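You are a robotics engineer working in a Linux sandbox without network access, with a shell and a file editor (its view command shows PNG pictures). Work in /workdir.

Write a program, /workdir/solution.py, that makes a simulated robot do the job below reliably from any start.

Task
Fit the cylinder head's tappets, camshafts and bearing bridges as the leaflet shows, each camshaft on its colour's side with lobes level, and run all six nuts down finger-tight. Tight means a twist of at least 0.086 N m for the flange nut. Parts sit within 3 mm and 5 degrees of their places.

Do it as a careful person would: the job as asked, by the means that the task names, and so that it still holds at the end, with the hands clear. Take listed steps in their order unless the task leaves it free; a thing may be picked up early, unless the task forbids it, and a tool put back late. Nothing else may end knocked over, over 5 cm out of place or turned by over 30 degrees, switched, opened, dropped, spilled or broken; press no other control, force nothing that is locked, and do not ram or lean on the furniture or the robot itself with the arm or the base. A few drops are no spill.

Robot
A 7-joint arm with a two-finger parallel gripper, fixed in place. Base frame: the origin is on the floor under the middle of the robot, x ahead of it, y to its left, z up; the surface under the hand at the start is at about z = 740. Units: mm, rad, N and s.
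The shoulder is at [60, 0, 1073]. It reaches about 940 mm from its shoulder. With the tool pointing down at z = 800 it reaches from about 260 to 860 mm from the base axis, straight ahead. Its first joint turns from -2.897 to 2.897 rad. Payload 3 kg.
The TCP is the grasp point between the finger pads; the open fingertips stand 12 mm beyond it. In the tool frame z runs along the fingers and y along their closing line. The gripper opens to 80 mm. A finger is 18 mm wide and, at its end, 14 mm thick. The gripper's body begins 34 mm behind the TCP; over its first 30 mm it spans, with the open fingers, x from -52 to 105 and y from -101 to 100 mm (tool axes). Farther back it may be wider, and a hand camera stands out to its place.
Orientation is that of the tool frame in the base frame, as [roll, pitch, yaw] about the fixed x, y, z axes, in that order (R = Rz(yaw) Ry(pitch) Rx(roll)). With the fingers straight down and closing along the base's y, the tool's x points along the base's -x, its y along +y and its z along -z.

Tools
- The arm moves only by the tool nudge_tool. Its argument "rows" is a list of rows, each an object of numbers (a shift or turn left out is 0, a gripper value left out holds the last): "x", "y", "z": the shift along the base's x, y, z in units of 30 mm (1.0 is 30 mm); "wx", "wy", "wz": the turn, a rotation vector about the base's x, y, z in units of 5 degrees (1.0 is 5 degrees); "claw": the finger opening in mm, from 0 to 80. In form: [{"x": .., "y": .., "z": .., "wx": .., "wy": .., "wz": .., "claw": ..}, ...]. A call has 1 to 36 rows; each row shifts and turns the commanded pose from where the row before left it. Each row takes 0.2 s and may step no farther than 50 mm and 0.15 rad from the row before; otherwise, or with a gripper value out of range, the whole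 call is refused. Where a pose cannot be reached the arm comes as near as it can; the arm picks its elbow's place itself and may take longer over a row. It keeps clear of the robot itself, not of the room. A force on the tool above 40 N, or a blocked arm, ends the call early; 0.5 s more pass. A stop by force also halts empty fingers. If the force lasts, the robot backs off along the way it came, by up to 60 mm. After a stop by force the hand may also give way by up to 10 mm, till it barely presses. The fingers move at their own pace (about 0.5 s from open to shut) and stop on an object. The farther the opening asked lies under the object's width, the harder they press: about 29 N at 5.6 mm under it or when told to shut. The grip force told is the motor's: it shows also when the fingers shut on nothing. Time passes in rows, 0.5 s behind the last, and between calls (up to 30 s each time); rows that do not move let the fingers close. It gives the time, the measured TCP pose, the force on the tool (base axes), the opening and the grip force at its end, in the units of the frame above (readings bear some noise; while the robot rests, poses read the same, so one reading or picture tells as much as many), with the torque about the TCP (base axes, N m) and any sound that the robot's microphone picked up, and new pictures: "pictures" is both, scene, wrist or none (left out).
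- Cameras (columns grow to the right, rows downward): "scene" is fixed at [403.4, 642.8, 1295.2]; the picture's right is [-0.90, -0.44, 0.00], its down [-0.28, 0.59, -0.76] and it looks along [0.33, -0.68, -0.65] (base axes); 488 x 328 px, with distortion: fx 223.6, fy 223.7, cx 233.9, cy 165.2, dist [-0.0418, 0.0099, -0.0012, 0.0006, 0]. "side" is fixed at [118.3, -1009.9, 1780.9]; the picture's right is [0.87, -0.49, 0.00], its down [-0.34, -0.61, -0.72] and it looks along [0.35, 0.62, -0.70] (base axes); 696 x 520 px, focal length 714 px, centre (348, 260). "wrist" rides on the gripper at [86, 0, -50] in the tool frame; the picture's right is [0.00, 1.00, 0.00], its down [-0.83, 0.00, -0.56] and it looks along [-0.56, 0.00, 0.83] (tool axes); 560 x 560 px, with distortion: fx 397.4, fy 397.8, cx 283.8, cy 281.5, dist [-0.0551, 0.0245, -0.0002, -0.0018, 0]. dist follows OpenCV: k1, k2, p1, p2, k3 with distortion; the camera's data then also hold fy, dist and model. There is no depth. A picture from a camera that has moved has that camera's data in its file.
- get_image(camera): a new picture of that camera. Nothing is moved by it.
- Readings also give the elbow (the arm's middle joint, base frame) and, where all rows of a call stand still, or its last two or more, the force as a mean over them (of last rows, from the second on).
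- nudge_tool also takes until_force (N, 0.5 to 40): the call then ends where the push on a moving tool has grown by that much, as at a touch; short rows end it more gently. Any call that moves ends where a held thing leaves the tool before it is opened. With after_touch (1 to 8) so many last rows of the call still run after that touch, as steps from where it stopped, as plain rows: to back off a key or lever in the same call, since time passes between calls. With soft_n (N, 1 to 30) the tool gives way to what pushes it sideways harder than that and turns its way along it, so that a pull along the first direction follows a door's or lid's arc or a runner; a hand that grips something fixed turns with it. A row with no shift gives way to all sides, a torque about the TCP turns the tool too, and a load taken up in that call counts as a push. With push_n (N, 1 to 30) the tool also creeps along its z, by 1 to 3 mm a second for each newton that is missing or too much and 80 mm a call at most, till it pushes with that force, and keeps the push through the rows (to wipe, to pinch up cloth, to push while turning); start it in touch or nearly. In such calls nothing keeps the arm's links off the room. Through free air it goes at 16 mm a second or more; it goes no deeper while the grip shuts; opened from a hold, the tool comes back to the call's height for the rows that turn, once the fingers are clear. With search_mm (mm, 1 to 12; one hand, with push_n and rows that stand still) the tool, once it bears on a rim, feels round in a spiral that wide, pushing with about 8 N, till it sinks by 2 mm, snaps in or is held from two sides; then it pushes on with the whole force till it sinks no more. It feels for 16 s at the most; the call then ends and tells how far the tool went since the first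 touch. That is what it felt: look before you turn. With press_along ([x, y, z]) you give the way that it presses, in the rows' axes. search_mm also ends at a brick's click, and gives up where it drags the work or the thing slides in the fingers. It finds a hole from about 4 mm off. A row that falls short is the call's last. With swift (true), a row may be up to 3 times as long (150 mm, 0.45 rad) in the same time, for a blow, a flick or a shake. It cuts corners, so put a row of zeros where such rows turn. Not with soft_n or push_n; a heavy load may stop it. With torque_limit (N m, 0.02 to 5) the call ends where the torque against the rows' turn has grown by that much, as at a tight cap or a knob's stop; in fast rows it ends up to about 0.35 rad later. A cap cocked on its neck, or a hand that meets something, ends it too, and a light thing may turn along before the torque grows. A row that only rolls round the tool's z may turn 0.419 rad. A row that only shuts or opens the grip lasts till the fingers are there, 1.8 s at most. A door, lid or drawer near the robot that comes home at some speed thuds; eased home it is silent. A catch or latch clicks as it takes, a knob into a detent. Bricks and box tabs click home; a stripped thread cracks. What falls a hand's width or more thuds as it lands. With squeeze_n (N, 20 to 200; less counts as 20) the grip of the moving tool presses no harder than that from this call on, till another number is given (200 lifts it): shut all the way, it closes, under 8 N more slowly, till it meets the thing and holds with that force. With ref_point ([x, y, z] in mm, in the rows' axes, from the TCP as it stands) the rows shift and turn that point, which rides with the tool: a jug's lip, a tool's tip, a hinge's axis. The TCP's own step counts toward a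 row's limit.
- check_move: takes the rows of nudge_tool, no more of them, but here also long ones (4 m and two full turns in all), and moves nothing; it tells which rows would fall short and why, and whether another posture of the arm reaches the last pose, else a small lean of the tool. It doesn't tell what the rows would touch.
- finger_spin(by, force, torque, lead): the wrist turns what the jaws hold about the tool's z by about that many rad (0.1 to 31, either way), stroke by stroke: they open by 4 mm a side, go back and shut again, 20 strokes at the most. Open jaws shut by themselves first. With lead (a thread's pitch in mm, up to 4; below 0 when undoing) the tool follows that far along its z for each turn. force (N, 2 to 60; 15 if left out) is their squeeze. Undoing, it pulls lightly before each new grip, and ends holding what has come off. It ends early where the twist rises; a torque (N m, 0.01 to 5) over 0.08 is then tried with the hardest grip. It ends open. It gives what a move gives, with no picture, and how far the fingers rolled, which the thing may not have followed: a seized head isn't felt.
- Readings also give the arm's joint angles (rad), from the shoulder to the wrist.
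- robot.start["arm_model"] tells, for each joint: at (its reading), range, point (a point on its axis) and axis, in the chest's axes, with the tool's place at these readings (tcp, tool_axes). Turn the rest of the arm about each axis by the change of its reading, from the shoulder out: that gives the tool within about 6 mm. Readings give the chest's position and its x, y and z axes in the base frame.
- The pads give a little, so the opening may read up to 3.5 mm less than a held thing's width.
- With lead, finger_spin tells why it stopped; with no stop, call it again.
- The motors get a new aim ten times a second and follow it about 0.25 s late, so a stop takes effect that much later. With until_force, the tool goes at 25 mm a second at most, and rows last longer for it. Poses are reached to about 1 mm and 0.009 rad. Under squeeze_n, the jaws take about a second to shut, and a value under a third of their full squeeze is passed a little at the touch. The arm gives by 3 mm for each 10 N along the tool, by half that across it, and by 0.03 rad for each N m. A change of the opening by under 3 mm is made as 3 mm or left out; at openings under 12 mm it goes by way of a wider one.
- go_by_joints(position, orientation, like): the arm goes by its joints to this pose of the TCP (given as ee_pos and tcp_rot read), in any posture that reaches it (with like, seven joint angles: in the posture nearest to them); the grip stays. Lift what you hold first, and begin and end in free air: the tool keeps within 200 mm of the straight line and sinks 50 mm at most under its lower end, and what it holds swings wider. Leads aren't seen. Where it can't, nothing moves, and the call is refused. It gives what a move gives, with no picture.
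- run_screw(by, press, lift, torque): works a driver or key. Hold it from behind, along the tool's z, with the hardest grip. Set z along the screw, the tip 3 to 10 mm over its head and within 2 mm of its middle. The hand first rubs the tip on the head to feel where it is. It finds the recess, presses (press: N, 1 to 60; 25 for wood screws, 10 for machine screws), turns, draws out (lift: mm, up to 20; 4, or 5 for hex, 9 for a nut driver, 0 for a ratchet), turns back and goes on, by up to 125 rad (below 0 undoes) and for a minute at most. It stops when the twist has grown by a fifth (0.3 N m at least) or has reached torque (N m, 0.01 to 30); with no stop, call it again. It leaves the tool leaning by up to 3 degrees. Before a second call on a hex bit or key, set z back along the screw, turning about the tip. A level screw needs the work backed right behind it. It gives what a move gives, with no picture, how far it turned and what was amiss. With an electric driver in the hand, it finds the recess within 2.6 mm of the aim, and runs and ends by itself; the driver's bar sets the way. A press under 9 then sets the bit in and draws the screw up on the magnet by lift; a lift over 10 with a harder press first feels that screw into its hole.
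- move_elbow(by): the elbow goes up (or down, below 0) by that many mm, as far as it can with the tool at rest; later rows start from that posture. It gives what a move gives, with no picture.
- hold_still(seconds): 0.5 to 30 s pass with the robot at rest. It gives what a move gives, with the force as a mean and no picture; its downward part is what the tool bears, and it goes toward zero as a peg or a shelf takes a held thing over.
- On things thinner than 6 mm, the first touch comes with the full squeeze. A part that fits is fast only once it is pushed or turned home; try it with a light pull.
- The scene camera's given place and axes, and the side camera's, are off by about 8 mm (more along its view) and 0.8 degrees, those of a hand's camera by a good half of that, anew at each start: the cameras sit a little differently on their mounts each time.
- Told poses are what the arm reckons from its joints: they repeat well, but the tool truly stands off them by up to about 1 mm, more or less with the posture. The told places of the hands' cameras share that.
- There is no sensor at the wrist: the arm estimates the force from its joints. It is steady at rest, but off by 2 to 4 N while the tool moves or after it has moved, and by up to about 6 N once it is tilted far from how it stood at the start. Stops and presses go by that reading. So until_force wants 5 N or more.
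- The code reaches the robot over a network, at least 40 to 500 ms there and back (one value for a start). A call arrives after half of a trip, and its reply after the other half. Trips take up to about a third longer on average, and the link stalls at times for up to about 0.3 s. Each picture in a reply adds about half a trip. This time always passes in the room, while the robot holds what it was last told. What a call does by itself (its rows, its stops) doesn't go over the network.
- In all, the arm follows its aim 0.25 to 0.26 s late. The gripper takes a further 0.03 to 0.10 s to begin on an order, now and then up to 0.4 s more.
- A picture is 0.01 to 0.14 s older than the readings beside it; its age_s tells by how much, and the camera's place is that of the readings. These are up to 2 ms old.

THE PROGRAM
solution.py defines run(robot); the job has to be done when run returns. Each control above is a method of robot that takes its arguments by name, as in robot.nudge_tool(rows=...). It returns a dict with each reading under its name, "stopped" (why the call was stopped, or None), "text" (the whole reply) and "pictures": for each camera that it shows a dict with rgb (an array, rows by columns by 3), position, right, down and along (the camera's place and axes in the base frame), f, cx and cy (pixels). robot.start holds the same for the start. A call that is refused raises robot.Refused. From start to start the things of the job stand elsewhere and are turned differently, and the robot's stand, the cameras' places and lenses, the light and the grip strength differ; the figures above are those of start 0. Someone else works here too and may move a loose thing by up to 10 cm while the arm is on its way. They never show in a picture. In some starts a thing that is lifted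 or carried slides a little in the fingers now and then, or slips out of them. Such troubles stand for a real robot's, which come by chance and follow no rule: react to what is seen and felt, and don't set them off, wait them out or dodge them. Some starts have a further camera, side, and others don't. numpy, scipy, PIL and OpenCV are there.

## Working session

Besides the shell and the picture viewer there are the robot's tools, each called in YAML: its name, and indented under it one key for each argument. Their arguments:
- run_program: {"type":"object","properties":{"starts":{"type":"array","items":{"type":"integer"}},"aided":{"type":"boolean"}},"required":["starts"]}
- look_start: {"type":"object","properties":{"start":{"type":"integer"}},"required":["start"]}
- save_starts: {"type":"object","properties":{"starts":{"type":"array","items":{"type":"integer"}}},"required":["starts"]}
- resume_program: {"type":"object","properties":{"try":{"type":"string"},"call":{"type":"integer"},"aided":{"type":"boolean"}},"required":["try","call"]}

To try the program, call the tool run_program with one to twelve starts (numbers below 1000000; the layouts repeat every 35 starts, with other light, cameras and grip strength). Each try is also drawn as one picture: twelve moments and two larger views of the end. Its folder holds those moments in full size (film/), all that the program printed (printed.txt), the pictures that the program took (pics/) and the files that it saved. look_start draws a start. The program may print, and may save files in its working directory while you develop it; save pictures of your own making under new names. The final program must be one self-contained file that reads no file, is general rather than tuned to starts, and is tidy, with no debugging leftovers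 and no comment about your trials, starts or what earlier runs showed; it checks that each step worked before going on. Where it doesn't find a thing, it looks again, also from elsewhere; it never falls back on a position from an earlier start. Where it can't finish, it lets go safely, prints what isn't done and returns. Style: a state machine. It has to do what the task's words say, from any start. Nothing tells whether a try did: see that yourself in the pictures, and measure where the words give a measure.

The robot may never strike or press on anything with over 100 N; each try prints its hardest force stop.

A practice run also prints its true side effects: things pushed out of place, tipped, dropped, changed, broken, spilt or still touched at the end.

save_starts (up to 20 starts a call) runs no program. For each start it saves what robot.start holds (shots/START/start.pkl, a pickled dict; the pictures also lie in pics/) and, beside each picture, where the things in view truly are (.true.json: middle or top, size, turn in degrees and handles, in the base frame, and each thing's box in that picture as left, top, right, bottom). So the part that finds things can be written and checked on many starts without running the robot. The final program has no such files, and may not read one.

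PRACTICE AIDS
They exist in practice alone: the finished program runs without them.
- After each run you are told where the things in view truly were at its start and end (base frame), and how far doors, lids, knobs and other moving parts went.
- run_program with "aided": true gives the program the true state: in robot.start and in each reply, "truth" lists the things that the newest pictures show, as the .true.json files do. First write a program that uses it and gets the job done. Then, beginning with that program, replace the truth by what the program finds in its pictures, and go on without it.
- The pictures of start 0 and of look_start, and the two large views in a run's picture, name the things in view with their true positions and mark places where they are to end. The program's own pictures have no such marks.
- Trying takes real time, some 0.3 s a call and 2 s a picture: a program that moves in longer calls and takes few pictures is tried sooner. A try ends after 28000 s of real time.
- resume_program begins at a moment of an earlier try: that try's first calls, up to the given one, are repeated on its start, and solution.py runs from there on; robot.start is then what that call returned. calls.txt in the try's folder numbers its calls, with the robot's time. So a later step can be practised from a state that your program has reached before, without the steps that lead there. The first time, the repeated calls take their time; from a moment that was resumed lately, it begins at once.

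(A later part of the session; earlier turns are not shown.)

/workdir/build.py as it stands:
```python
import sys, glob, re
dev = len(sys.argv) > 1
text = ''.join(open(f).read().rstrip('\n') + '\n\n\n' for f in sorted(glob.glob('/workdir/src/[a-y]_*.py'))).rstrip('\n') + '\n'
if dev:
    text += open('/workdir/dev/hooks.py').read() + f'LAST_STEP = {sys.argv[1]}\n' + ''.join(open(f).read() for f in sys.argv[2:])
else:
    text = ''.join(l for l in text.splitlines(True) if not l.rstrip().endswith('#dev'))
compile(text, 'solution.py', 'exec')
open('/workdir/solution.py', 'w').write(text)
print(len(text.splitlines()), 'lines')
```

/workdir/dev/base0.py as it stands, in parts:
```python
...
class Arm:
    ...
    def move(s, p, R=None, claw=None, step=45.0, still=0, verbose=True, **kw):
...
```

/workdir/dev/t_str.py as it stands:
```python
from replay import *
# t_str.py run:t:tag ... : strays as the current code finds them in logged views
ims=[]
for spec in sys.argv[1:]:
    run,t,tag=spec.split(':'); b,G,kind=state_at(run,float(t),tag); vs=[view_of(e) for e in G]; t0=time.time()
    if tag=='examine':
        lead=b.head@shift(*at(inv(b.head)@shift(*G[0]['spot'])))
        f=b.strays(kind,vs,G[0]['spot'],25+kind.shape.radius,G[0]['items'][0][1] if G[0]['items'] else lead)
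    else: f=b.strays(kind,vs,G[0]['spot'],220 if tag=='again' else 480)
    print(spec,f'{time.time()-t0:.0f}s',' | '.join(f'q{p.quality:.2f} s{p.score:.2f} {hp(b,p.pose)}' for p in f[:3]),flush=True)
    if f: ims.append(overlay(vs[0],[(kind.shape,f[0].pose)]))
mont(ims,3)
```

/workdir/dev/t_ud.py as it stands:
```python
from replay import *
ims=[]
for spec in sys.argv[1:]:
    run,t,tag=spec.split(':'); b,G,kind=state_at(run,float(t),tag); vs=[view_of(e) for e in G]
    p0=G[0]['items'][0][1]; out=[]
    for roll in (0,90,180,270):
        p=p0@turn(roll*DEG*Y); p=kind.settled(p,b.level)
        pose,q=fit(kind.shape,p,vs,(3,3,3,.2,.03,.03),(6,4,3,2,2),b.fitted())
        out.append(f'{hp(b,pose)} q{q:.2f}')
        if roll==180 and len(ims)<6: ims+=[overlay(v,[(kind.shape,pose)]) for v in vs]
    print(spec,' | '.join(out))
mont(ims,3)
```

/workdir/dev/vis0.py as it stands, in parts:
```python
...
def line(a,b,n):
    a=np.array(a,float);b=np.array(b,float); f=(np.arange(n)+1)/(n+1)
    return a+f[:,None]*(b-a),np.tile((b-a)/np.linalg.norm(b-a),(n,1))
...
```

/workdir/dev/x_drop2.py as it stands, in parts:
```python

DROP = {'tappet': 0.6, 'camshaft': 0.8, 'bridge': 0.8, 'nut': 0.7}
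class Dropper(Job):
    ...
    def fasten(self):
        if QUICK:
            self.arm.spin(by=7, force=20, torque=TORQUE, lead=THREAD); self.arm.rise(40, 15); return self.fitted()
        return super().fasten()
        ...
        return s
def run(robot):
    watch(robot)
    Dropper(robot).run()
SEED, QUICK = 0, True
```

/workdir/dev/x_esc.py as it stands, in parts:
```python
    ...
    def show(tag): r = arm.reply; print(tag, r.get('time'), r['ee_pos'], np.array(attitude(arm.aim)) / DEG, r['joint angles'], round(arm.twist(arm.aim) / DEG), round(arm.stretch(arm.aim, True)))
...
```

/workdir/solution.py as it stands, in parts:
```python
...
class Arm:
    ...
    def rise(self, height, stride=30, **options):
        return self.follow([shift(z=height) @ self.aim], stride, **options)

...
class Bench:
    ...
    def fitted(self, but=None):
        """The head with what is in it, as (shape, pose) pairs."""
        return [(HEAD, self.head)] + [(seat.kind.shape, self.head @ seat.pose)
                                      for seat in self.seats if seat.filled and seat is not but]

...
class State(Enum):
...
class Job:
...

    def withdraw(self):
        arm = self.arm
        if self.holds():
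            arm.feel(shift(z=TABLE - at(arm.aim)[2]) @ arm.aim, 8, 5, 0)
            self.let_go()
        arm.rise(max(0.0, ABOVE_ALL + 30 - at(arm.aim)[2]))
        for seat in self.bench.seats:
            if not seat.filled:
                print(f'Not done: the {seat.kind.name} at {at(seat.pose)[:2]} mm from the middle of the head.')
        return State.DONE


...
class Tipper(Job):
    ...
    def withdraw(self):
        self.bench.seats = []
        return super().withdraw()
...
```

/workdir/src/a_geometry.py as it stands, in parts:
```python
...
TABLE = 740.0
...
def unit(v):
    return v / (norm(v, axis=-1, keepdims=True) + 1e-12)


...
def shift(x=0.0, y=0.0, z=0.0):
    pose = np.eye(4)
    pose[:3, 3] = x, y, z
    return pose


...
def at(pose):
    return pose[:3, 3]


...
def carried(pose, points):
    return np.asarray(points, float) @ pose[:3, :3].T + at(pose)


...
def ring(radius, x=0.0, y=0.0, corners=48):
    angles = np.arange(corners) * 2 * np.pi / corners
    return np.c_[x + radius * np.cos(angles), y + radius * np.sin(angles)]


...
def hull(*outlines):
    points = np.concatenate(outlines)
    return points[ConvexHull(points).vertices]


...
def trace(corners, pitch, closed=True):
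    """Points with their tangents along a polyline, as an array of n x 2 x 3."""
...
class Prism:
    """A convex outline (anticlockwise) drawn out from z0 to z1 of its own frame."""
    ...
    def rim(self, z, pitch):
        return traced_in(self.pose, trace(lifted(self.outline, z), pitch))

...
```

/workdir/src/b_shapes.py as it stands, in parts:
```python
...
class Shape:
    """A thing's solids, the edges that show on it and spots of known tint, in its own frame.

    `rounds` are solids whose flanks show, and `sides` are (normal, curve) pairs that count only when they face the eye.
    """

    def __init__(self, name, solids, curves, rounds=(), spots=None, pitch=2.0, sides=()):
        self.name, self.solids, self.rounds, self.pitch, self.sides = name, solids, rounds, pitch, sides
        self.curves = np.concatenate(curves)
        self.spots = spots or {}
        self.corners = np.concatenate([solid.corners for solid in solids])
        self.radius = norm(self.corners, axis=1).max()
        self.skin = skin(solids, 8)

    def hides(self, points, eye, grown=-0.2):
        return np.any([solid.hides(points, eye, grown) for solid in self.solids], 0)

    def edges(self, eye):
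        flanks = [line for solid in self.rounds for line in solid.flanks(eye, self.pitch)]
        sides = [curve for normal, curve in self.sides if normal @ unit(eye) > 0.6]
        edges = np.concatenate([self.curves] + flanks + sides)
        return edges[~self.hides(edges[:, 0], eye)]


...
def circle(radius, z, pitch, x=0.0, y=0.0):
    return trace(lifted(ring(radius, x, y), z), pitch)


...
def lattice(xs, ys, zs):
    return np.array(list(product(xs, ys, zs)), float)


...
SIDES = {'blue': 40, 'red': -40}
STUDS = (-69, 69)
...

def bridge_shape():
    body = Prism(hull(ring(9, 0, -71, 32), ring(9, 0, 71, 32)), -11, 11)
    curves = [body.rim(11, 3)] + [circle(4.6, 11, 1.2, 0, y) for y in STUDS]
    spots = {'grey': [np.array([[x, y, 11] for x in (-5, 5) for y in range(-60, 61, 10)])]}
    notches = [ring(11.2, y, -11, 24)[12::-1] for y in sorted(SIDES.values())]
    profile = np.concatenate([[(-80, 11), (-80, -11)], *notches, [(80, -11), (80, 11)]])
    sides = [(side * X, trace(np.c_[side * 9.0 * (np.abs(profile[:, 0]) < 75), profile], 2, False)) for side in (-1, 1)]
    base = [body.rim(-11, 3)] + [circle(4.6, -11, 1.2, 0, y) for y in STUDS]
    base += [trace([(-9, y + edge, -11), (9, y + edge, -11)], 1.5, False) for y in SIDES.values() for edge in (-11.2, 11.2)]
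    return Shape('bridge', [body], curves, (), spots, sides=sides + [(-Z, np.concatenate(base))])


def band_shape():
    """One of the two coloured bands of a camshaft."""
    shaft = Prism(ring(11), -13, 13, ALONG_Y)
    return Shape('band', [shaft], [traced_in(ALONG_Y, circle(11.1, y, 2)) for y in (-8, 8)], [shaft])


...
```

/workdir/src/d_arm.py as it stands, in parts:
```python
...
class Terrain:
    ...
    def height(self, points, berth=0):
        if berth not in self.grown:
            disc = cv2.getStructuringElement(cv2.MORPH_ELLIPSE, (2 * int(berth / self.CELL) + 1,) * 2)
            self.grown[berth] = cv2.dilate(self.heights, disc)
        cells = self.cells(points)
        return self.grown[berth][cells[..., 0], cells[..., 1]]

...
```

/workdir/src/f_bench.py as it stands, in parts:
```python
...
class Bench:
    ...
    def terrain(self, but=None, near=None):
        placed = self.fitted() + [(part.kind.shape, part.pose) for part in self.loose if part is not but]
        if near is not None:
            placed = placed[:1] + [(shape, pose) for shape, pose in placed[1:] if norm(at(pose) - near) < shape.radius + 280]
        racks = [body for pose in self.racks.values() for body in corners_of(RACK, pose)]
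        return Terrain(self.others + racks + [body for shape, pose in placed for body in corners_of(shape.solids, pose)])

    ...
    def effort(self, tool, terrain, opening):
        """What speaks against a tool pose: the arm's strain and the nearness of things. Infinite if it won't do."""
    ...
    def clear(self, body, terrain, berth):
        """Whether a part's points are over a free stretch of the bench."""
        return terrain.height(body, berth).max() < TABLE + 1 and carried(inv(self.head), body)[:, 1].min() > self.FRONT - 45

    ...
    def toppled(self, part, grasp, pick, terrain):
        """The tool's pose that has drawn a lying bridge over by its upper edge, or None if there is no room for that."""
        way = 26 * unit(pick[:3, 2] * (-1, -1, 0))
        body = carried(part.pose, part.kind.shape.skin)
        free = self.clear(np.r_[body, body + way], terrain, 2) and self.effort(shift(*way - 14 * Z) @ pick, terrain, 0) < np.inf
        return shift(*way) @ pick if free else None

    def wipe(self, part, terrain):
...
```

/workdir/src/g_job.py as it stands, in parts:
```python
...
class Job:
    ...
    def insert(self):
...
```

View /workdir/pics/a.png

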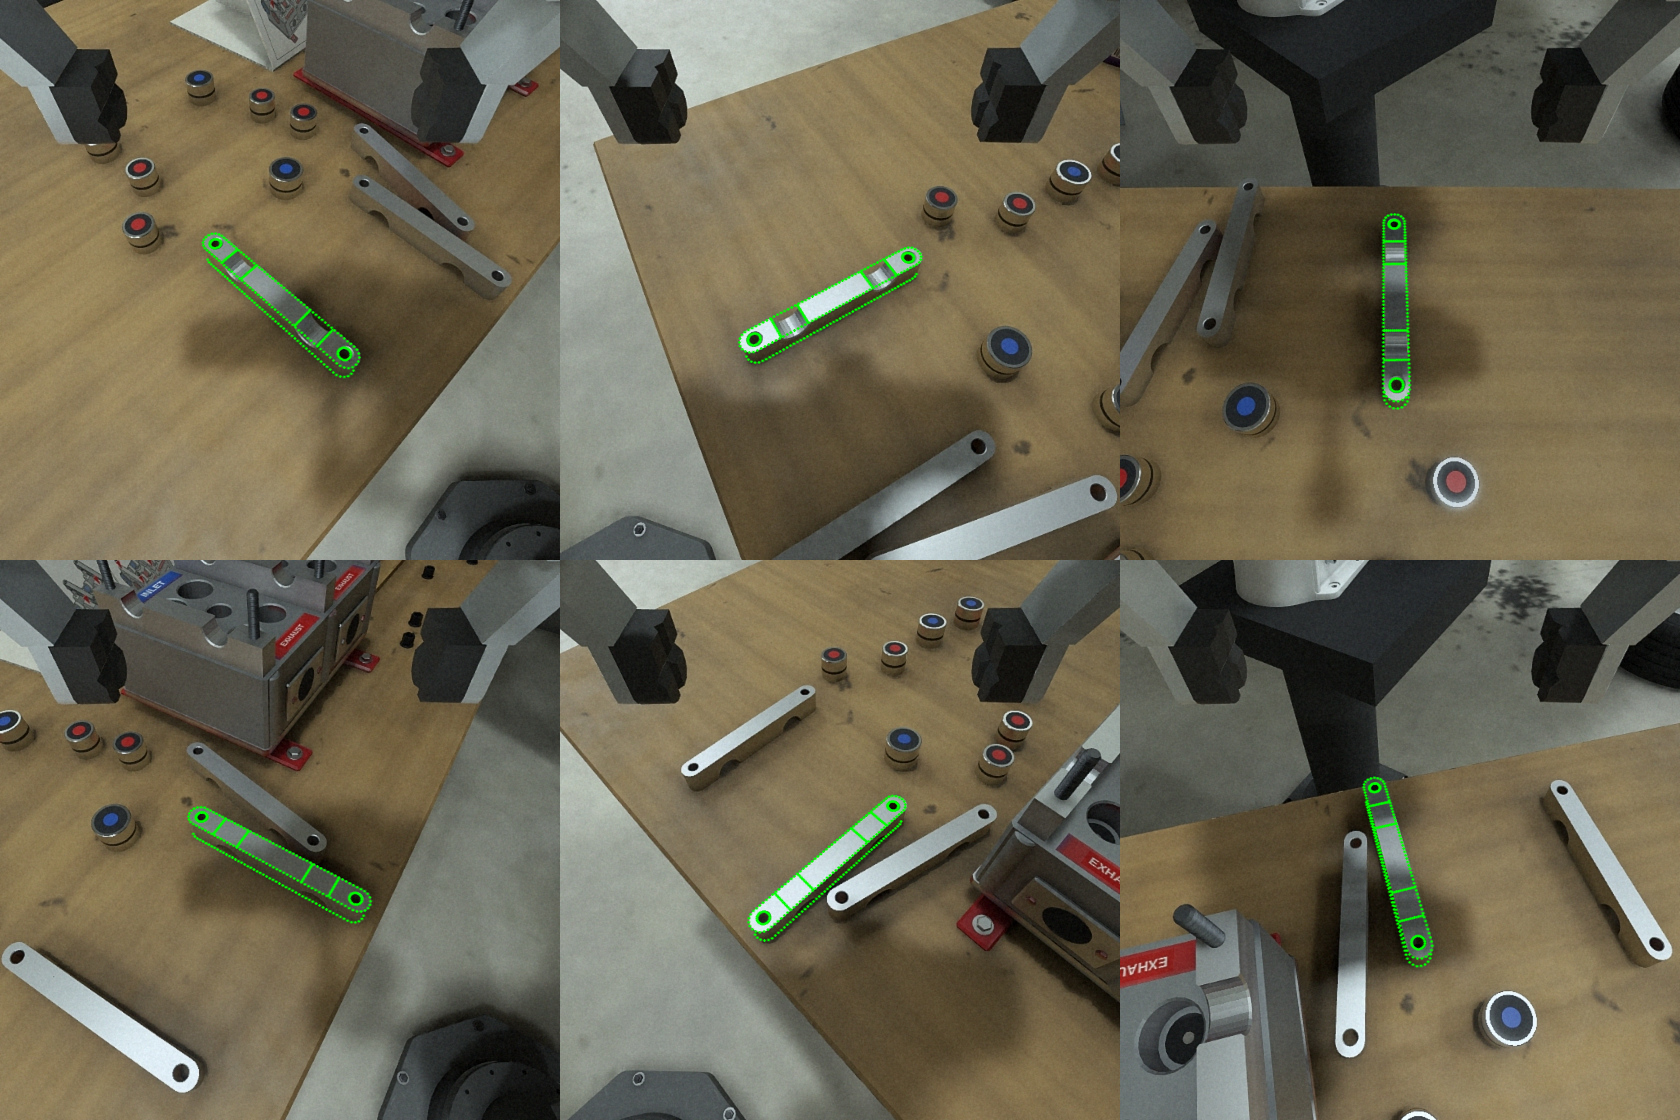

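```bash
cd /workdir && python3 - <<'E'
import sys,re; sys.path.insert(0,'dev'); from ed import sub
sub('b_shapes.py', """    `rounds` are solids whose flanks show, and `sides` are (normal, curve) pairs that count only when they face the eye.
""", """    `rounds` are solids whose flanks show. `sides` are (normal, curve) pairs that replace the curves if they face the eye.
""")
sub('b_shapes.py', """        edges = np.concatenate([self.curves] + flanks + sides)
""", """        edges = np.concatenate((sides or [self.curves]) + flanks)
""")
sub('b_shapes.py', """    base = [body.rim(-11, 3)] + [circle(4.6, -11, 1.2, 0, y) for y in STUDS]
""", """    rim = body.rim(-11, 3)
    base = [rim[np.abs(np.abs(rim[:, 0, 1]) - SIDES['blue']) > 11.2]] + [circle(4.6, -11, 1.2, 0, y) for y in STUDS]
""")
sub('b_shapes.py', """sides=sides + [(-Z, np.concatenate(base))])""", """sides=sides + [(Z, np.concatenate(curves)), (-Z, np.concatenate(base))])""")
sub('f_bench.py', """        free = self.clear(np.r_[body, body + way], terrain, 2) and self.effort(shift(*way - 14 * Z) @ pick, terrain, 0) < np.inf
        return shift(*way) @ pick if free else None
""", """        if (terrain.height(np.r_[body, body + way], 2).max() > TABLE + 1
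                or carried(inv(self.head), at(part.pose) + way)[1] < self.FRONT
                or self.effort(shift(*way - 14 * Z) @ pick, terrain, 0) == np.inf):
            return None
        return shift(*way) @ pick
""")
E
python3 build.py 6 dev/x_tip.py; python3 dev/t_ud.py 031_start10:319:examine 031_start10:153:examine 031_start10:468:examine 031_start0:504:examine 031_start0:792:examine 031_start0:588:examine 031_start10:396:examine;  python3 dev/t_str.py 031_start10:319:examine 031_start10:153:examine 031_start10:270:again
```

```text
2167 lines
031_start10:319:examine [-336. -100.  -90.] t1 q0.55 | [-338.  -99.  -87.] t90 q0.53 | [-336.  -99.  -90.] t179 q0.59 | [-334.  -99.  -88.] t91 q0.36
031_start10:153:examine [-197. -143.  -89.] t0 q0.59 | [-195. -143.  -88.] t90 q0.26 | [-197. -143.  -89.] t180 q0.43 | [-199. -143.  -87.] t90 q0.23
031_start10:468:examine [-356.  -99.  -89.] t1 q0.76 | [-358.  -99.  -87.] t90 q0.36 | [-356.  -99.  -89.] t179 q0.55 | [-354.  -99.  -87.] t91 q0.36
031_start0:504:examine [-194. -140.  -90.] t1 q0.85 | [-193. -140.  -88.] t90 q0.40 | [-194. -140.  -90.] t179 q0.61 | [-196. -140.  -88.] t90 q0.42
031_start0:792:examine [ 361. -137.  -90.] t0 q0.93 | [ 360. -138.  -87.] t90 q0.40 | [ 361. -137.  -90.] t180 q0.67 | [ 363. -136.  -87.] t90 q0.38
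031_start0:588:examine [-274. -136.  -92.] t91 q0.63 | [-273. -137.  -88.] t1 q0.22 | [-274. -136.  -92.] t90 q0.54 | [-273. -137.  -88.] t179 q0.19
031_start10:396:examine [-345.  -99.  -92.] t91 q0.65 | [-344. -100.  -89.] t1 q0.22 | [-345.  -99.  -91.] t89 q0.49 | [-344.  -99.  -89.] t179 q0.18
031_start10:319:examine 8s q0.60 s2.76 [-336.  -99.  -89.] t179
031_start10:153:examine 14s q0.57 s2.66 [-197. -143.  -89.] t1 | q0.21 s1.86 [-174. -148.  -90.] t0
031_start10:270:again 32s q0.79 s3.18 [-336.  -99.  -88.] t180
```

```bash
cd /workdir && python3 - <<'E'
import sys,re; sys.path.insert(0,'dev'); from ed import sub
s=open('src/b_shapes.py').read()
i=s.index('def bridge_shape'); j=s.index('def band_shape')
s=s[:i]+'''def bridge_shape():
    body = Prism(hull(ring(9, 0, -71, 32), ring(9, 0, 71, 32)), -11, 11)
    top, base = ([body.rim(z, 3)] + [circle(4.6, z, 1.2, 0, y) for y in STUDS] for z in (11, -11))
    base[0] = base[0][np.abs(np.abs(base[0][:, 0, 1]) - SIDES['blue']) > 11.2]
    notches = [ring(11.2, y, -11, 24)[12::-1] for y in sorted(SIDES.values())]
    base += [trace([(-9, *lip), (9, *lip)], 0.8, False) for notch in notches for lip in notch[::12]]
    sides = [(Z, top), (-Z, base)]
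    profile = np.concatenate([[(-80, 11), (-80, -11)], *notches, [(80, -11), (80, 11)]])
    for side in (-1, 1):
        lines = [np.c_[side * 9.0 * (np.abs(line[:, 0]) < 75), line] for line in [profile] + notches]
        sides.append((side * X, [trace(line, 2, False) for line in lines]))
    spots = {'grey': [lattice((-5, 5), range(-60, 61, 10), [11])]}
    return Shape('bridge', [body], top, (), spots, sides=sides)


'''+s[j:]
open('src/b_shapes.py','w').write(s)
sub('b_shapes.py', "(normal, curve) pairs that replace the curves if", "(normal, curves) pairs that replace the curves if")
sub('b_shapes.py', "sides = [curve for normal, curve in self.sides if normal @ unit(eye) > 0.6]", "sides = [curve for normal, curves in self.sides if normal @ unit(eye) > 0.6 for curve in curves]")
E
python3 build.py 6 dev/x_tip.py; python3 dev/t_ud.py 031_start10:319:examine 031_start10:153:examine 031_start10:468:examine 031_start0:504:examine 031_start0:588:examine 031_start10:396:examine 031_start0:165:examine 031_start0:714:examine
```

```text
2169 lines
031_start10:319:examine [-336. -100.  -90.] t1 q0.55 | [-338.  -99.  -87.] t90 q0.44 | [-336.  -99.  -89.] t179 q0.59 | [-334.  -99.  -88.] t91 q0.33
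031_start10:153:examine [-197. -143.  -89.] t0 q0.59 | [-195. -143.  -88.] t90 q0.20 | [-197. -143.  -89.] t180 q0.36 | [-199. -143.  -87.] t90 q0.18
031_start10:468:examine [-356.  -99.  -89.] t1 q0.76 | [-358.  -99.  -87.] t90 q0.26 | [-356.  -99.  -89.] t179 q0.45 | [-354.  -99.  -87.] t91 q0.23
031_start0:504:examine [-194. -140.  -90.] t1 q0.85 | [-193. -140.  -88.] t90 q0.28 | [-194. -140.  -90.] t179 q0.51 | [-196. -140.  -88.] t90 q0.31
031_start0:588:examine [-274. -136.  -93.] t91 q0.68 | [-273. -137.  -88.] t1 q0.22 | [-274. -136.  -92.] t90 q0.45 | [-273. -137.  -88.] t179 q0.16
031_start10:396:examine [-345.  -99.  -92.] t92 q0.63 | [-344. -100.  -89.] t1 q0.22 | [-345.  -99.  -91.] t90 q0.43 | [-344.  -99.  -89.] t179 q0.17
031_start0:165:examine [-219.  -88.  -92.] t88 q0.55 | [-218.  -88.  -88.] t0 q0.31 | [-218.  -87.  -91.] t89 q0.41 | [-219.  -88.  -88.] t180 q0.20
031_start0:714:examine [ 353. -141.  -92.] t90 q0.63 | [ 354. -142.  -89.] t179 q0.16 | [ 354. -141.  -91.] t89 q0.39 | [ 354. -142.  -89.] t0 q0.26
```

```bash
cd /workdir && for b in 013 014 017 023; do echo "batch $b: $(ls -d runs/${b}_* | wc -l) runs"; cat runs/${b}_*/notes.txt | grep -E ' LOST ' | awk '{print $3, ($4 ~ /\[/ ? "" : $4)}' | sort | uniq -c | tr '\n' ';'; echo; done; cat rep; python3 dev/t_plan.py 2>&1 | head -3; head -30 dev/t_plan.py
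```

```text
batch 013: 8 runs
      7 blue camshaft;     21 blue tappet;     17 bridge ;     22 nut ;      6 red camshaft;     22 red tappet;
batch 014: 8 runs
      2 blue tappet;      6 nut ;      1 red camshaft;      2 red tappet;
batch 017: 10 runs
      1 bridge ;      3 nut ;      2 red tappet;
batch 023: 12 runs
      1 blue camshaft;      2 blue tappet;      8 bridge ;      6 red tappet;
#!/bin/bash
# rep batch: one summary per run
for r in /workdir/runs/$1_*; do n=$(basename $r)
echo "== $n nd=$(grep -c 'Not done' $r/printed.txt) cam $(grep 'verify .*camshaft' $r/notes.txt | tail -2 | sed -E 's/.*\]\[ *([-0-9.]+) .*/\1/' | tr '\n' ' ') nutz $(grep 'verify nut' $r/notes.txt | sed -E 's/.*nut (q[0-9.]+) \[ *[-0-9.]+ +[-0-9.]+ +([-0-9.]+) *\].*/\2/' | tr '\n' ' ') $(grep -v 'Not done' $r/printed.txt | tail -1 | cut -c1-100)"
/workdir/ev $n 0 99999 ${2:-100} | grep -vE "leads *$|move (nut|bridge).*(aside|drag) c" | head -${3:-12}; grep -E " (search|level|undo) " $r/notes.txt | grep -v '#' | cut -c1-60 | head -4; done
from core import *
H,TR=pickle.load(open('dev/lay.pkl','rb'))
class R: pass
def build(s):
    r=R(); r.start=pickle.load(open(f'shots/{s}/start.pkl','rb')); arm=Arm(r)
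    yaw=heading(H[s][:,0]); loc=carried(turn(-yaw*Z),at(H[s])); loc[:2]=np.round(loc[:2]/25)*25; loc[2]=840; head=flat(*carried(turn(yaw*Z),loc),yaw)
    b=Bench(arm,head)
    for t in TR[s]:
        n=t['name']; k=TAPPET_KINDS['blue' if 'wide' in n else 'red'] if 'tappet' in n else CAMSHAFT_KINDS[n.split()[0]] if 'cam' in n else BRIDGE_KIND if 'bridge' in n else NUT_KIND
        p=flat(*t['centre'][:2],740+k.rest,t['yaw']*DEG)@shift(12 if 'cam' in n else 0); b.loose.append(Part(k,p))
        if 'cam' in n: b.racks[k]=p
    return b
if __name__=='__main__':
  for s in map(int,sys.argv[1:]):
    b=build(s); out=[]; t=time.time()
    for it in range(30):
        op=[x for x in b.seats if not x.filled]
        if not op: break
        seats=[x for x in op if x.step==op[0].step]; parts=[p for p in b.loose if any(p.kind is x.kind for x in seats)]
        m=b.best_move(seats) if parts else None
        if m is None:
            if parts: out.append(f'STUCK {parts[0].kind.name} {[carried(inv(b.head),at(p.pose))[:2].round() for p in parts]}')
            for x in seats: x.filled=True
            b.loose=[p for p in b.loose if p not in parts]; continue
        a=np.array(attitude(m.pick))/DEG
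        if m.cost>14: out.append(f"{m.part.kind.name}{carried(inv(b.head),at(m.part.pose))[:2].round()} c{m.cost:.1f} p{a[1]:.0f} r{a[2]:.0f} y{at(m.grasp.tool)[1]:.0f} "+('' if m.seat else 'ASIDE '+m.grasp.use))
        k=m.part.kind
        if 'cam' in k.name and (m.cost>3 or not m.grasp.bulge): out.append(f'CAM c{m.cost:.1f} b{m.grasp.bulge:.1f} r{a[2]:.0f}')
        ov=shift(z=k.peek)@m.pick
        if b.arm.route(ov,b.terrain(),hand_points(round(k.to_take(m.grasp)))) is None: out.append(f'NOWAY pick {k.name} {b.arm.stretch(ov):.0f}')
```

```bash
cd /workdir && python3 - <<'E'
s=open('dev/x_drop2.py').read()
s=s.replace("self.arm.rise(40, 15); return self.fitted()","self.arm.rise(40, 15); self.move.seat.filled = True; self.searches = self.setbacks = 0; return State.CHOOSE")
s=s.replace("DROP = {'tappet': 0.6, 'camshaft': 0.8, 'bridge': 0.8, 'nut': 0.7}","DROP = {'tappet': 0.4, 'camshaft': 0.3, 'bridge': 0.6, 'nut': 0.6}")
s=s.replace("SEED, QUICK = 0, True","SEED, QUICK = 1, True")
s=s.replace("def run(robot):","""    def withdraw(self):
        self.bench.seats = [s for s in self.bench.seats if s.step < 6]
        return super().withdraw()
def run(robot):""")
open('dev/x_drop2.py','w').write(s)
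E
python3 build.py 6 dev/x_drop2.py; cp solution.py /tmp/sol_plan.py; head -8 dev/core.py; (python3 dev/t_plan.py $(seq 0 17) > /tmp/plan_a.txt 2>&1 &) ; (python3 dev/t_plan.py $(seq 18 34) > /tmp/plan_b.txt 2>&1 &); sleep 5
```

```text
2172 lines
import glob as _g, os as _o
_d=_o.path.dirname(_o.path.abspath(__file__))+'/../src/'
for _f in sorted(_g.glob(_d+'[a-y]_*.py')): exec(compile(open(_f).read(),_f,'exec'))
import pickle, time, json, sys
np.set_printoptions(precision=2,suppress=True,linewidth=200)
def overlay(view,items,s=1.0,gamma=1.0,rot=True):
    im=cv2.resize(np.ascontiguousarray(view.rgb[...,::-1]),None,fx=s,fy=s,interpolation=cv2.INTER_CUBIC)
    if gamma!=1: im=(255*(im/255.)**gamma).astype(np.uint8)
```

run_program:
  starts: [18,20,22,25,27,29,31,33]

```text
start 18: the program ran to its end; ended at 2483 s after 1238 calls; force stops 1, the hardest at 40 N; side effects: none; picture: runs/032_start18/film.png
truly, at the start (base frame, mm): blue inlet camshaft middle [683.0, 119.0, 781.0], turned -30.0 degrees; wide bucket tappet middle [34.0, 590.0, 753.0], turned -23.0 degrees; wide bucket tappet middle [258.0, 551.0, 753.0], turned -35.0 degrees; wide bucket tappet middle [242.0, 641.0, 753.0], turned -52.0 degrees; wide bucket tappet middle [320.0, 464.0, 753.0], turned -25.0 degrees; red exhaust camshaft middle [720.0, 184.0, 781.0], turned -30.0 degrees; narrow bucket tappet middle [181.0, 628.0, 753.0], turned -38.0 degrees; narrow bucket tappet middle [265.0, 427.0, 753.0], turned -33.0 degrees; narrow bucket tappet middle [314.0, 749.0, 753.0], turned -59.0 degrees; narrow bucket tappet middle [378.0, 588.0, 753.0], turned -27.0 degrees; bearing bridge middle [96.0, 537.0, 751.0], turned -27.0 degrees; bearing bridge middle [147.0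, 479.0, 751.0], turned -52.0 degrees; bearing bridge middle [180.0, 421.0, 751.0], turned -41.0 degrees; flange nut middle [483.0, 142.0, 746.0], turned -67.0 degrees; flange nut middle [466.0, 9.0, 746.0], turned -23.0 degrees; flange nut middle [512.0, -33.0, 746.0], turned -41.0 degrees
truly, at the end (base frame, mm): blue inlet camshaft middle [427.0, 372.0, 864.0], turned -45.0 degrees; wide bucket tappet middle [457.0, 343.0, 835.0], turned -68.0 degrees; wide bucket tappet middle [483.0, 315.0, 835.0], turned -64.0 degrees; wide bucket tappet middle [386.0, 413.0, 835.0], turned -129.0 degrees; wide bucket tappet middle [413.0, 386.0, 835.0], turned -25.0 degrees; red exhaust camshaft middle [370.0, 316.0, 864.0], turned -45.0 degrees; narrow bucket tappet middle [356.0, 329.0, 835.0], turned 96.0 degrees; narrow bucket tappet middle [329.0, 356.0, 835.0], turned 61.0 degrees; narrow bucket tappet middle [446.0, 449.0, 753.0], turned 22.0 degrees; bearing bridge middle [407.0, 336.0, 875.0], turned 135.0 degrees; bearing bridge middle [360.0, 400.0, 881.0], turned 157.0 degrees; bearing bridge middle [477.0, 265.0, 875.0], turned 135.0 degrees; flange nut middle [358.0, 287.0, 898.0], turned -56.0 degrees; flange nut middle [429.0, 216.0, 898.0], turned 4.0 degrees; flange nut middle [455.0, 385.0, 898.0], turned -56.0 degrees; flange nut middle [287.0, 358.0, 898.0], turned 4.0 degrees
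solution.py:2123: RuntimeWarning: invalid value encountered in arccos
  if leads is not None: note('  leads', ' | '.join(f'q{p.quality:.2f} s{p.score:.2f} {at(inv(bench.head) @ p.pose).round()} t{np.arccos(p.pose[2, 2]) / DEG:.0f}' for p in leads))

start 20: the program ran to its end; ended at 3420 s after 1826 calls; force stops 0; side effects: none; picture: runs/032_start20/film.png
truly, at the start (base frame, mm): blue inlet camshaft middle [554.0, -127.0, 781.0], turned -72.0 degrees; wide bucket tappet middle [571.0, 542.0, 753.0], turned -84.0 degrees; wide bucket tappet middle [581.0, 424.0, 753.0], turned -103.0 degrees; wide bucket tappet middle [695.0, 427.0, 753.0], turned -109.0 degrees; wide bucket tappet middle [611.0, 333.0, 753.0], turned -72.0 degrees; red exhaust camshaft middle [625.0, -104.0, 781.0], turned -72.0 degrees; narrow bucket tappet middle [601.0, 481.0, 753.0], turned -95.0 degrees; narrow bucket tappet middle [671.0, 323.0, 753.0], turned -91.0 degrees; narrow bucket tappet middle [707.0, 525.0, 753.0], turned -107.0 degrees; narrow bucket tappet middle [695.0, 368.0, 753.0], turned -89.0 degrees; bearing bridge middle [445.0, 528.0, 751.0], turned -106.0 degrees; bearing bridge middle [427.0, 433.0, 751.0], turned -80.0 degrees; bearing bridge middle [426.0, 352.0, 751.0], turned -105.0 degrees; flange nut middle [353.0, -11.0, 746.0], turned -63.0 degrees; flange nut middle [328.0, -60.0, 746.0], turned -95.0 degrees; flange nut middle [369.0, -71.0, 746.0], turned -70.0 degrees
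truly, at the end (base frame, mm): blue inlet camshaft middle [565.0, 163.0, 864.0], turned -90.0 degrees; wide bucket tappet middle [565.0, 219.0, 835.0], turned -144.0 degrees; wide bucket tappet middle [565.0, 119.0, 835.0], turned -117.0 degrees; wide bucket tappet middle [628.0, 150.0, 756.0], turned 71.0 degrees; wide bucket tappet middle [565.0, 181.0, 835.0], turned -100.0 degrees; red exhaust camshaft middle [485.0, 161.0, 864.0], turned -90.0 degrees; narrow bucket tappet middle [485.0, 219.0, 835.0], turned -27.0 degrees; narrow bucket tappet middle [485.0, 119.0, 835.0], turned -88.0 degrees; narrow bucket tappet middle [645.0, 312.0, 759.0], turned 151.0 degrees; narrow bucket tappet middle [485.0, 181.0, 835.0], turned -103.0 degrees; bearing bridge middle [560.0, 504.0, 749.0], turned 1.0 degrees; bearing bridge middle [525.0, 150.0, 875.0], turned -90.0 degrees; bearing bridge middle [525.0, 50.0, 875.0], turned 90.0 degrees; flange nut middle [353.0, -11.0, 746.0], turned -63.0 degrees; flange nut middle [328.0, -60.0, 746.0], turned -95.0 degrees; flange nut middle [371.0, -73.0, 746.0], turned -67.0 degrees

start 22: the program ran to its end; ended at 2985 s after 1502 calls; force stops 0; side effects: none; picture: runs/032_start22/film.png
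truly, at the start (base frame, mm): blue inlet camshaft middle [708.0, 151.0, 781.0], turned -46.0 degrees; wide bucket tappet middle [206.0, 523.0, 753.0], turned -48.0 degrees; wide bucket tappet middle [339.0, 447.0, 753.0], turned -46.0 degrees; wide bucket tappet middle [322.0, 636.0, 753.0], turned -39.0 degrees; wide bucket tappet middle [403.0, 567.0, 753.0], turned -37.0 degrees; red exhaust camshaft middle [761.0, 202.0, 781.0], turned -46.0 degrees; narrow bucket tappet middle [311.0, 539.0, 753.0], turned -30.0 degrees; narrow bucket tappet middle [435.0, 519.0, 753.0], turned -44.0 degrees; narrow bucket tappet middle [339.0, 741.0, 753.0], turned -9.0 degrees; narrow bucket tappet middle [377.0, 508.0, 753.0], turned -69.0 degrees; bearing bridge middle [123.0, 537.0, 751.0], turned -51.0 degrees; bearing bridge middle [272.0, 357.0, 751.0], turned -64.0 degrees; bearing bridge middle [223.0, 438.0, 751.0], turned -57.0 degrees; flange nut middle [602.0, 159.0, 746.0], turned -72.0 degrees; flange nut middle [560.0, 188.0, 746.0], turned -24.0 degrees; flange nut middle [594.0, -66.0, 746.0], turned -13.0 degrees
truly, at the end (base frame, mm): blue inlet camshaft middle [497.0, 373.0, 864.0], turned -45.0 degrees; wide bucket tappet middle [402.0, 451.0, 753.0], turned -117.0 degrees; wide bucket tappet middle [528.0, 342.0, 835.0], turned -62.0 degrees; wide bucket tappet middle [456.0, 413.0, 835.0], turned -98.0 degrees; wide bucket tappet middle [484.0, 386.0, 835.0], turned 23.0 degrees; red exhaust camshaft middle [442.0, 315.0, 864.0], turned -45.0 degrees; narrow bucket tappet middle [401.0, 356.0, 835.0], turned -82.0 degrees; narrow bucket tappet middle [498.0, 259.0, 835.0], turned -58.0 degrees; narrow bucket tappet middle [471.0, 286.0,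 835.0], turned 97.0 degrees; narrow bucket tappet middle [427.0, 329.0, 835.0], turned -35.0 degrees; bearing bridge middle [478.0, 336.0, 875.0], turned 135.0 degrees; bearing bridge middle [395.0, 204.0, 749.0], turned 26.0 degrees; bearing bridge middle [548.0, 265.0, 875.0], turned 135.0 degrees; flange nut middle [499.0, 216.0, 898.0], turned -176.0 degrees; flange nut middle [429.0, 287.0, 898.0], turned 4.0 degrees; flange nut middle [526.0, 385.0, 898.0], turned 4.0 degrees
solution.py:2123: RuntimeWarning: invalid value encountered in arccos
  if leads is not None: note('  leads', ' | '.join(f'q{p.quality:.2f} s{p.score:.2f} {at(inv(bench.head) @ p.pose).round()} t{np.arccos(p.pose[2, 2]) / DEG:.0f}' for p in leads))

start 25: the program ran to its end; ended at 1778 s after 919 calls; force stops 0; side effects: none; picture: runs/032_start25/film.png
truly, at the start (base frame, mm): blue inlet camshaft middle [665.0, -407.0, 781.0], turned -93.0 degrees; wide bucket tappet middle [571.0, 349.0, 753.0], turned -81.0 degrees; wide bucket tappet middle [605.0, 38.0, 753.0], turned -91.0 degrees; wide bucket tappet middle [684.0, 224.0, 753.0], turned -82.0 degrees; wide bucket tappet middle [594.0, 159.0, 753.0], turned -115.0 degrees; red exhaust camshaft middle [739.0, -410.0, 781.0], turned -93.0 degrees; narrow bucket tappet middle [571.0, 244.0, 753.0], turned -77.0 degrees; narrow bucket tappet middle [679.0, 50.0, 753.0], turned -120.0 degrees; narrow bucket tappet middle [636.0, 321.0, 753.0], turned -98.0 degrees; narrow bucket tappet middle [725.0, 153.0, 753.0], turned -72.0 degrees; bearing bridge middle [451.0, 289.0, 751.0], turned -69.0 degrees; bearing bridge middle [473.0, 187.0, 751.0], turned -101.0 degrees; bearing bridge middle [462.0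, 78.0, 751.0], turned -87.0 degrees; flange nut middle [402.0, -309.0, 746.0], turned -119.0 degrees; flange nut middle [560.0, -426.0, 746.0], turned -70.0 degrees; flange nut middle [406.0, -427.0, 746.0], turned -80.0 degrees
truly, at the end (base frame, mm): blue inlet camshaft middle [615.0, -89.0, 864.0], turned -90.0 degrees; wide bucket tappet middle [615.0, -131.0, 835.0], turned 174.0 degrees; wide bucket tappet middle [615.0, -69.0, 835.0], turned -133.0 degrees; wide bucket tappet middle [615.0, -31.0, 835.0], turned 155.0 degrees; red exhaust camshaft middle [535.0, -89.0, 864.0], turned -90.0 degrees; narrow bucket tappet middle [535.0, -131.0, 835.0], turned -168.0 degrees; narrow bucket tappet middle [535.0, -169.0, 835.0], turned -135.0 degrees; narrow bucket tappet middle [535.0, -31.0, 835.0], turned -30.0 degrees; narrow bucket tappet middle [535.0, -69.0, 835.0], turned -47.0 degrees; bearing bridge middle [575.0, -200.0, 875.0], turned 89.0 degrees; bearing bridge middle [575.0, -100.0, 875.0], turned 90.0 degrees; bearing bridge middle [575.0, 0.0, 875.0], turned 90.0 degrees; flange nut middle [644.0, -100.0, 898.0], turned -161.0 degrees; flange nut middle [506.0, -100.0, 898.0], turned -101.0 degrees; flange nut middle [506.0, 0.0, 898.0], turned 19.0 degrees; flange nut middle [506.0, -200.0, 898.0], turned -101.0 degrees

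start 27: the program ran to its end; ended at 2769 s after 1495 calls; force stops 0; side effects: none; picture: runs/032_start27/film.png
truly, at the start (base frame, mm): blue inlet camshaft middle [766.0, 132.0, 781.0], turned -56.0 degrees; wide bucket tappet middle [351.0, 441.0, 753.0], turned -49.0 degrees; wide bucket tappet middle [373.0, 378.0, 753.0], turned -43.0 degrees; wide bucket tappet middle [388.0, 475.0, 753.0], turned -43.0 degrees; wide bucket tappet middle [494.0, 499.0, 753.0], turned -75.0 degrees; red exhaust camshaft middle [827.0, 173.0, 781.0], turned -56.0 degrees; narrow bucket tappet middle [402.0, 589.0, 753.0], turned -42.0 degrees; narrow bucket tappet middle [428.0, 440.0, 753.0], turned -51.0 degrees; narrow bucket tappet middle [438.0, 694.0, 753.0], turned -46.0 degrees; narrow bucket tappet middle [461.0, 549.0, 753.0], turned -65.0 degrees; bearing bridge middle [224.0, 465.0, 751.0], turned -67.0 degrees; bearing bridge middle [259.0, 366.0, 751.0], turned -48.0 degrees; bearing bridge middle [426.0, 341.0, 751.0], turned -47.0 degrees; flange nut middle [555.0, 55.0, 746.0], turned -74.0 degrees; flange nut middle [631.0, -25.0, 746.0], turned -43.0 degrees; flange nut middle [700.0, -97.0, 746.0], turned -41.0 degrees
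truly, at the end (base frame, mm): blue inlet camshaft middle [569.0, 301.0, 864.0], turned -45.0 degrees; wide bucket tappet middle [555.0, 315.0, 835.0], turned 10.0 degrees; wide bucket tappet middle [625.0, 244.0, 835.0], turned 107.0 degrees; wide bucket tappet middle [598.0, 272.0, 835.0], turned -74.0 degrees; wide bucket tappet middle [528.0, 342.0, 835.0], turned -107.0 degrees; red exhaust camshaft middle [761.0, 270.0, 779.0], turned -53.0 degrees; narrow bucket tappet middle [498.0, 259.0, 835.0], turned -73.0 degrees; narrow bucket tappet middle [568.0, 188.0, 835.0], turned -86.0 degrees; narrow bucket tappet middle [542.0, 215.0, 835.0], turned 74.0 degrees; narrow bucket tappet middle [471.0, 286.0, 835.0], turned -94.0 degrees; bearing bridge middle [548.0, 265.0, 875.0], turned 135.0 degrees; bearing bridge middle [619.0, 194.0, 875.0], turned -45.0 degrees; bearing bridge middle [477.0, 336.0, 875.0], turned -45.0 degrees; flange nut middle [499.0, 216.0, 898.0], turned -116.0 degrees; flange nut middle [597.0, 314.0, 898.0], turned 4.0 degrees; flange nut middle [665.0, 179.0, 746.0], turned -24.0 degrees

start 29: the program ran to its end; ended at 2310 s after 1180 calls; force stops 0; side effects: none; picture: runs/032_start29/film.png
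truly, at the start (base frame, mm): blue inlet camshaft middle [732.0, 139.0, 781.0], turned -30.0 degrees; wide bucket tappet middle [226.0, 640.0, 753.0], turned -29.0 degrees; wide bucket tappet middle [268.0, 524.0, 753.0], turned -46.0 degrees; wide bucket tappet middle [361.0, 710.0, 753.0], turned -36.0 degrees; wide bucket tappet middle [434.0, 546.0, 753.0], turned -74.0 degrees; red exhaust camshaft middle [770.0, 203.0, 781.0], turned -30.0 degrees; narrow bucket tappet middle [340.0, 643.0, 753.0], turned -44.0 degrees; narrow bucket tappet middle [345.0, 449.0, 753.0], turned -25.0 degrees; narrow bucket tappet middle [196.0, 698.0, 753.0], turned -29.0 degrees; narrow bucket tappet middle [412.0, 467.0, 753.0], turned -61.0 degrees; bearing bridge middle [131.0, 500.0, 751.0], turned -19.0 degrees; bearing bridge middle [197.0, 437.0, 751.0], turned -44.0 degrees; bearing bridge middle [255.0, 429.0, 751.0], turned -39.0 degrees; flange nut middle [496.0, 36.0, 746.0], turned -15.0 degrees; flange nut middle [603.0, -6.0, 746.0], turned -21.0 degrees; flange nut middle [489.0, 128.0, 746.0], turned -50.0 degrees
truly, at the end (base frame, mm): blue inlet camshaft middle [497.0, 373.0, 864.0], turned -45.0 degrees; wide bucket tappet middle [457.0, 413.0, 835.0], turned -103.0 degrees; wide bucket tappet middle [554.0, 315.0, 835.0], turned -147.0 degrees; wide bucket tappet middle [483.0, 386.0, 835.0], turned -92.0 degrees; wide bucket tappet middle [528.0, 342.0, 835.0], turned -90.0 degrees; red exhaust camshaft middle [441.0, 316.0, 864.0], turned -45.0 degrees; narrow bucket tappet middle [427.0, 329.0, 835.0], turned -134.0 degrees; narrow bucket tappet middle [471.0, 286.0, 835.0], turned 141.0 degrees; narrow bucket tappet middle [400.0, 356.0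, 835.0], turned -141.0 degrees; narrow bucket tappet middle [498.0, 259.0, 835.0], turned -44.0 degrees; bearing bridge middle [357.0, 426.0, 749.0], turned 131.0 degrees; bearing bridge middle [296.0, 320.0, 749.0], turned 107.0 degrees; bearing bridge middle [477.0, 336.0, 875.0], turned -45.0 degrees; flange nut middle [358.0, 358.0, 898.0], turned -116.0 degrees; flange nut middle [597.0, 314.0, 898.0], turned 4.0 degrees; flange nut middle [455.0, 455.0, 898.0], turned -56.0 degrees

start 31: the program ran to its end; ended at 1901 s after 1035 calls; force stops 0; side effects: none; picture: runs/032_start31/film.png
truly, at the start (base frame, mm): blue inlet camshaft middle [496.0, 29.0, 781.0], turned -95.0 degrees; wide bucket tappet middle [471.0, 758.0, 753.0], turned -96.0 degrees; wide bucket tappet middle [434.0, 610.0, 753.0], turned -104.0 degrees; wide bucket tappet middle [625.0, 624.0, 753.0], turned -95.0 degrees; wide bucket tappet middle [613.0, 534.0, 753.0], turned -70.0 degrees; red exhaust camshaft middle [570.0, 23.0, 781.0], turned -95.0 degrees; narrow bucket tappet middle [525.0, 564.0, 753.0], turned -77.0 degrees; narrow bucket tappet middle [480.0, 505.0, 753.0], turned -97.0 degrees; narrow bucket tappet middle [527.0, 700.0, 753.0], turned -103.0 degrees; narrow bucket tappet middle [500.0, 644.0, 753.0], turned -61.0 degrees; bearing bridge middle [347.0, 752.0, 751.0], turned -79.0 degrees; bearing bridge middle [347.0, 685.0, 751.0], turned -83.0 degrees; bearing bridge middle [325.0, 493.0, 751.0], turned -69.0 degrees; flange nut middle [421.0, 128.0, 746.0], turned -71.0 degrees; flange nut middle [268.0, 105.0, 746.0], turned -63.0 degrees; flange nut middle [259.0, 22.0, 746.0], turned -102.0 degrees
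truly, at the end (base frame, mm): blue inlet camshaft middle [465.0, 361.0, 864.0], turned -90.0 degrees; wide bucket tappet middle [465.0, 281.0, 835.0], turned -49.0 degrees; wide bucket tappet middle [465.0, 419.0, 835.0], turned -70.0 degrees; wide bucket tappet middle [465.0, 319.0, 835.0], turned -8.0 degrees; wide bucket tappet middle [465.0, 381.0, 835.0], turned 50.0 degrees; red exhaust camshaft middle [385.0, 361.0, 864.0], turned -90.0 degrees; narrow bucket tappet middle [385.0, 381.0, 835.0], turned 97.0 degrees; narrow bucket tappet middle [385.0, 319.0, 835.0], turned 128.0 degrees; narrow bucket tappet middle [385.0, 281.0, 835.0], turned -30.0 degrees; narrow bucket tappet middle [385.0, 419.0, 835.0], turned -62.0 degrees; bearing bridge middle [425.0, 451.0, 875.0], turned -90.0 degrees; bearing bridge middle [425.0, 251.0, 875.0], turned -90.0 degrees; bearing bridge middle [425.0, 350.0, 875.0], turned -91.0 degrees; flange nut middle [356.0, 450.0, 898.0], turned -101.0 degrees; flange nut middle [356.0, 323.0, 846.0], turned -35.0 degrees; flange nut middle [494.0, 450.0, 898.0], turned -101.0 degrees

start 33: the program ran to its end; ended at 2704 s after 1359 calls; force stops 0; side effects: none; picture: runs/032_start33/film.png
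truly, at the start (base frame, mm): blue inlet camshaft middle [709.0, 107.0, 781.0], turned -48.0 degrees; wide bucket tappet middle [211.0, 573.0, 753.0], turned -73.0 degrees; wide bucket tappet middle [411.0, 410.0, 753.0], turned -71.0 degrees; wide bucket tappet middle [293.0, 485.0, 753.0], turned -57.0 degrees; wide bucket tappet middle [497.0, 469.0, 753.0], turned -69.0 degrees; red exhaust camshaft middle [764.0, 157.0, 781.0], turned -48.0 degrees; narrow bucket tappet middle [428.0, 536.0, 753.0], turned -77.0 degrees; narrow bucket tappet middle [330.0, 447.0, 753.0], turned -48.0 degrees; narrow bucket tappet middle [253.0, 619.0, 753.0], turned -29.0 degrees; narrow bucket tappet middle [386.0, 586.0, 753.0], turned -72.0 degrees; bearing bridge middle [127.0, 425.0, 751.0], turned -52.0 degrees; bearing bridge middle [210.0, 387.0, 751.0], turned -45.0 degrees; bearing bridge middle [254.0, 315.0, 751.0], turned -61.0 degrees; flange nut middle [541.0, 26.0, 746.0], turned -36.0 degrees; flange nut middle [551.0, 91.0, 746.0], turned -8.0 degrees; flange nut middle [605.0, -87.0, 746.0], turned -46.0 degrees
truly, at the end (base frame, mm): blue inlet camshaft middle [497.0, 302.0, 864.0], turned -45.0 degrees; wide bucket tappet middle [457.0, 342.0, 835.0], turned -177.0 degrees; wide bucket tappet middle [484.0, 315.0, 835.0], turned -102.0 degrees; wide bucket tappet middle [527.0, 272.0, 835.0], turned -142.0 degrees; red exhaust camshaft middle [916.0, 243.0, 761.0], turned -110.0 degrees; narrow bucket tappet middle [498.0, 188.0, 835.0], turned -123.0 degrees; narrow bucket tappet middle [427.0, 258.0, 835.0], turned -76.0 degrees; narrow bucket tappet middle [400.0, 286.0, 835.0], turned -84.0 degrees; narrow bucket tappet middle [471.0, 215.0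, 835.0], turned -102.0 degrees; bearing bridge middle [478.0, 265.0, 875.0], turned -45.0 degrees; bearing bridge middle [354.0, 341.0, 751.0], turned -32.0 degrees; bearing bridge middle [548.0, 194.0, 875.0], turned -45.0 degrees; flange nut middle [358.0, 287.0, 898.0], turned -53.0 degrees; flange nut middle [597.0, 243.0, 898.0], turned -116.0 degrees; flange nut middle [499.0, 146.0, 898.0], turned -116.0 degrees; flange nut middle [429.0, 216.0, 898.0], turned 4.0 degrees
```

```bash
cd /workdir; cat /tmp/plan_a.txt /tmp/plan_b.txt | cut -c1-220; for r in runs/032_*; do echo "$r drops $(grep -c ' DROP ' $r/notes.txt) lost $(grep -c ' LOST ' $r/notes.txt)"; grep GIVEUP $r/notes.txt | cut -c1-160; done
```

```text
6 13 CAM c3.1 b15.7 r-12
12 62 CAM c3.1 b15.7 r-12
14 24 STUCK nut [array([110., -77.])]
19 7 low nut 211
21 5 nut[135. -74.] c15.2 p-31 r-0 y-0 ASIDE aside
23 5 CAM c3.9 b15.2 r-18
27 19 bridge[-140.  -33.] c17.3 p-22 r-0 y-72 ASIDE drag; low bridge 199
28 37 STUCK bridge [array([-145.,  -14.])]
30 74 bridge[-141.  -81.] c15.4 p-22 r0 y-72 ASIDE drag; low bridge 200
runs/032_start18 drops 8 lost 9
561 GIVEUP [('red tappet', 0)] 0 3
1843 GIVEUP [('bridge', 0)] 4.50 3
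2473 GIVEUP [('nut', 0)] 0 3
runs/032_start20 drops 7 lost 7
385 GIVEUP [('blue tappet', 0)] 0 3
1406 GIVEUP [('red tappet', 0)] 2 3
2483 GIVEUP [('bridge', 0)] 2 3
3396 GIVEUP [('nut', 0), ('nut', 0), ('nut', 0), ('nut', 0), ('nut', 0)] 14.50 1
runs/032_start22 drops 8 lost 8
1116 GIVEUP [('blue tappet', 0)] 5 3
2209 GIVEUP [('bridge', 0)] 0 3
2975 GIVEUP [('nut', 0)] 0 3
runs/032_start25 drops 9 lost 9
runs/032_start27 drops 7 lost 8
672 GIVEUP [('red camshaft', 0)] 1 3
824 GIVEUP [('red camshaft', 1)] 0 3
975 GIVEUP [('red camshaft', 2)] 0 3
1128 GIVEUP [('red camshaft', 3)] 0 3
1290 GIVEUP [('red camshaft', 4)] 0 3
2753 GIVEUP [('nut', 0), ('nut', 0)] 0 3
runs/032_start29 drops 10 lost 12
1670 GIVEUP [('bridge', 0), ('bridge', 0)] 2 3
runs/032_start31 drops 8 lost 8
1889 GIVEUP [('nut', 0), ('nut', 0)] 0 3
runs/032_start33 drops 8 lost 10
785 GIVEUP [('red camshaft', 0)] 1 3
980 GIVEUP [('red camshaft', 1)] 0 3
1179 GIVEUP [('red camshaft', 2)] 0 3
1399 GIVEUP [('red camshaft', 3)] 0 3
1599 GIVEUP [('red camshaft', 4)] 0 3
2153 GIVEUP [('bridge', 0)] 0 3
```

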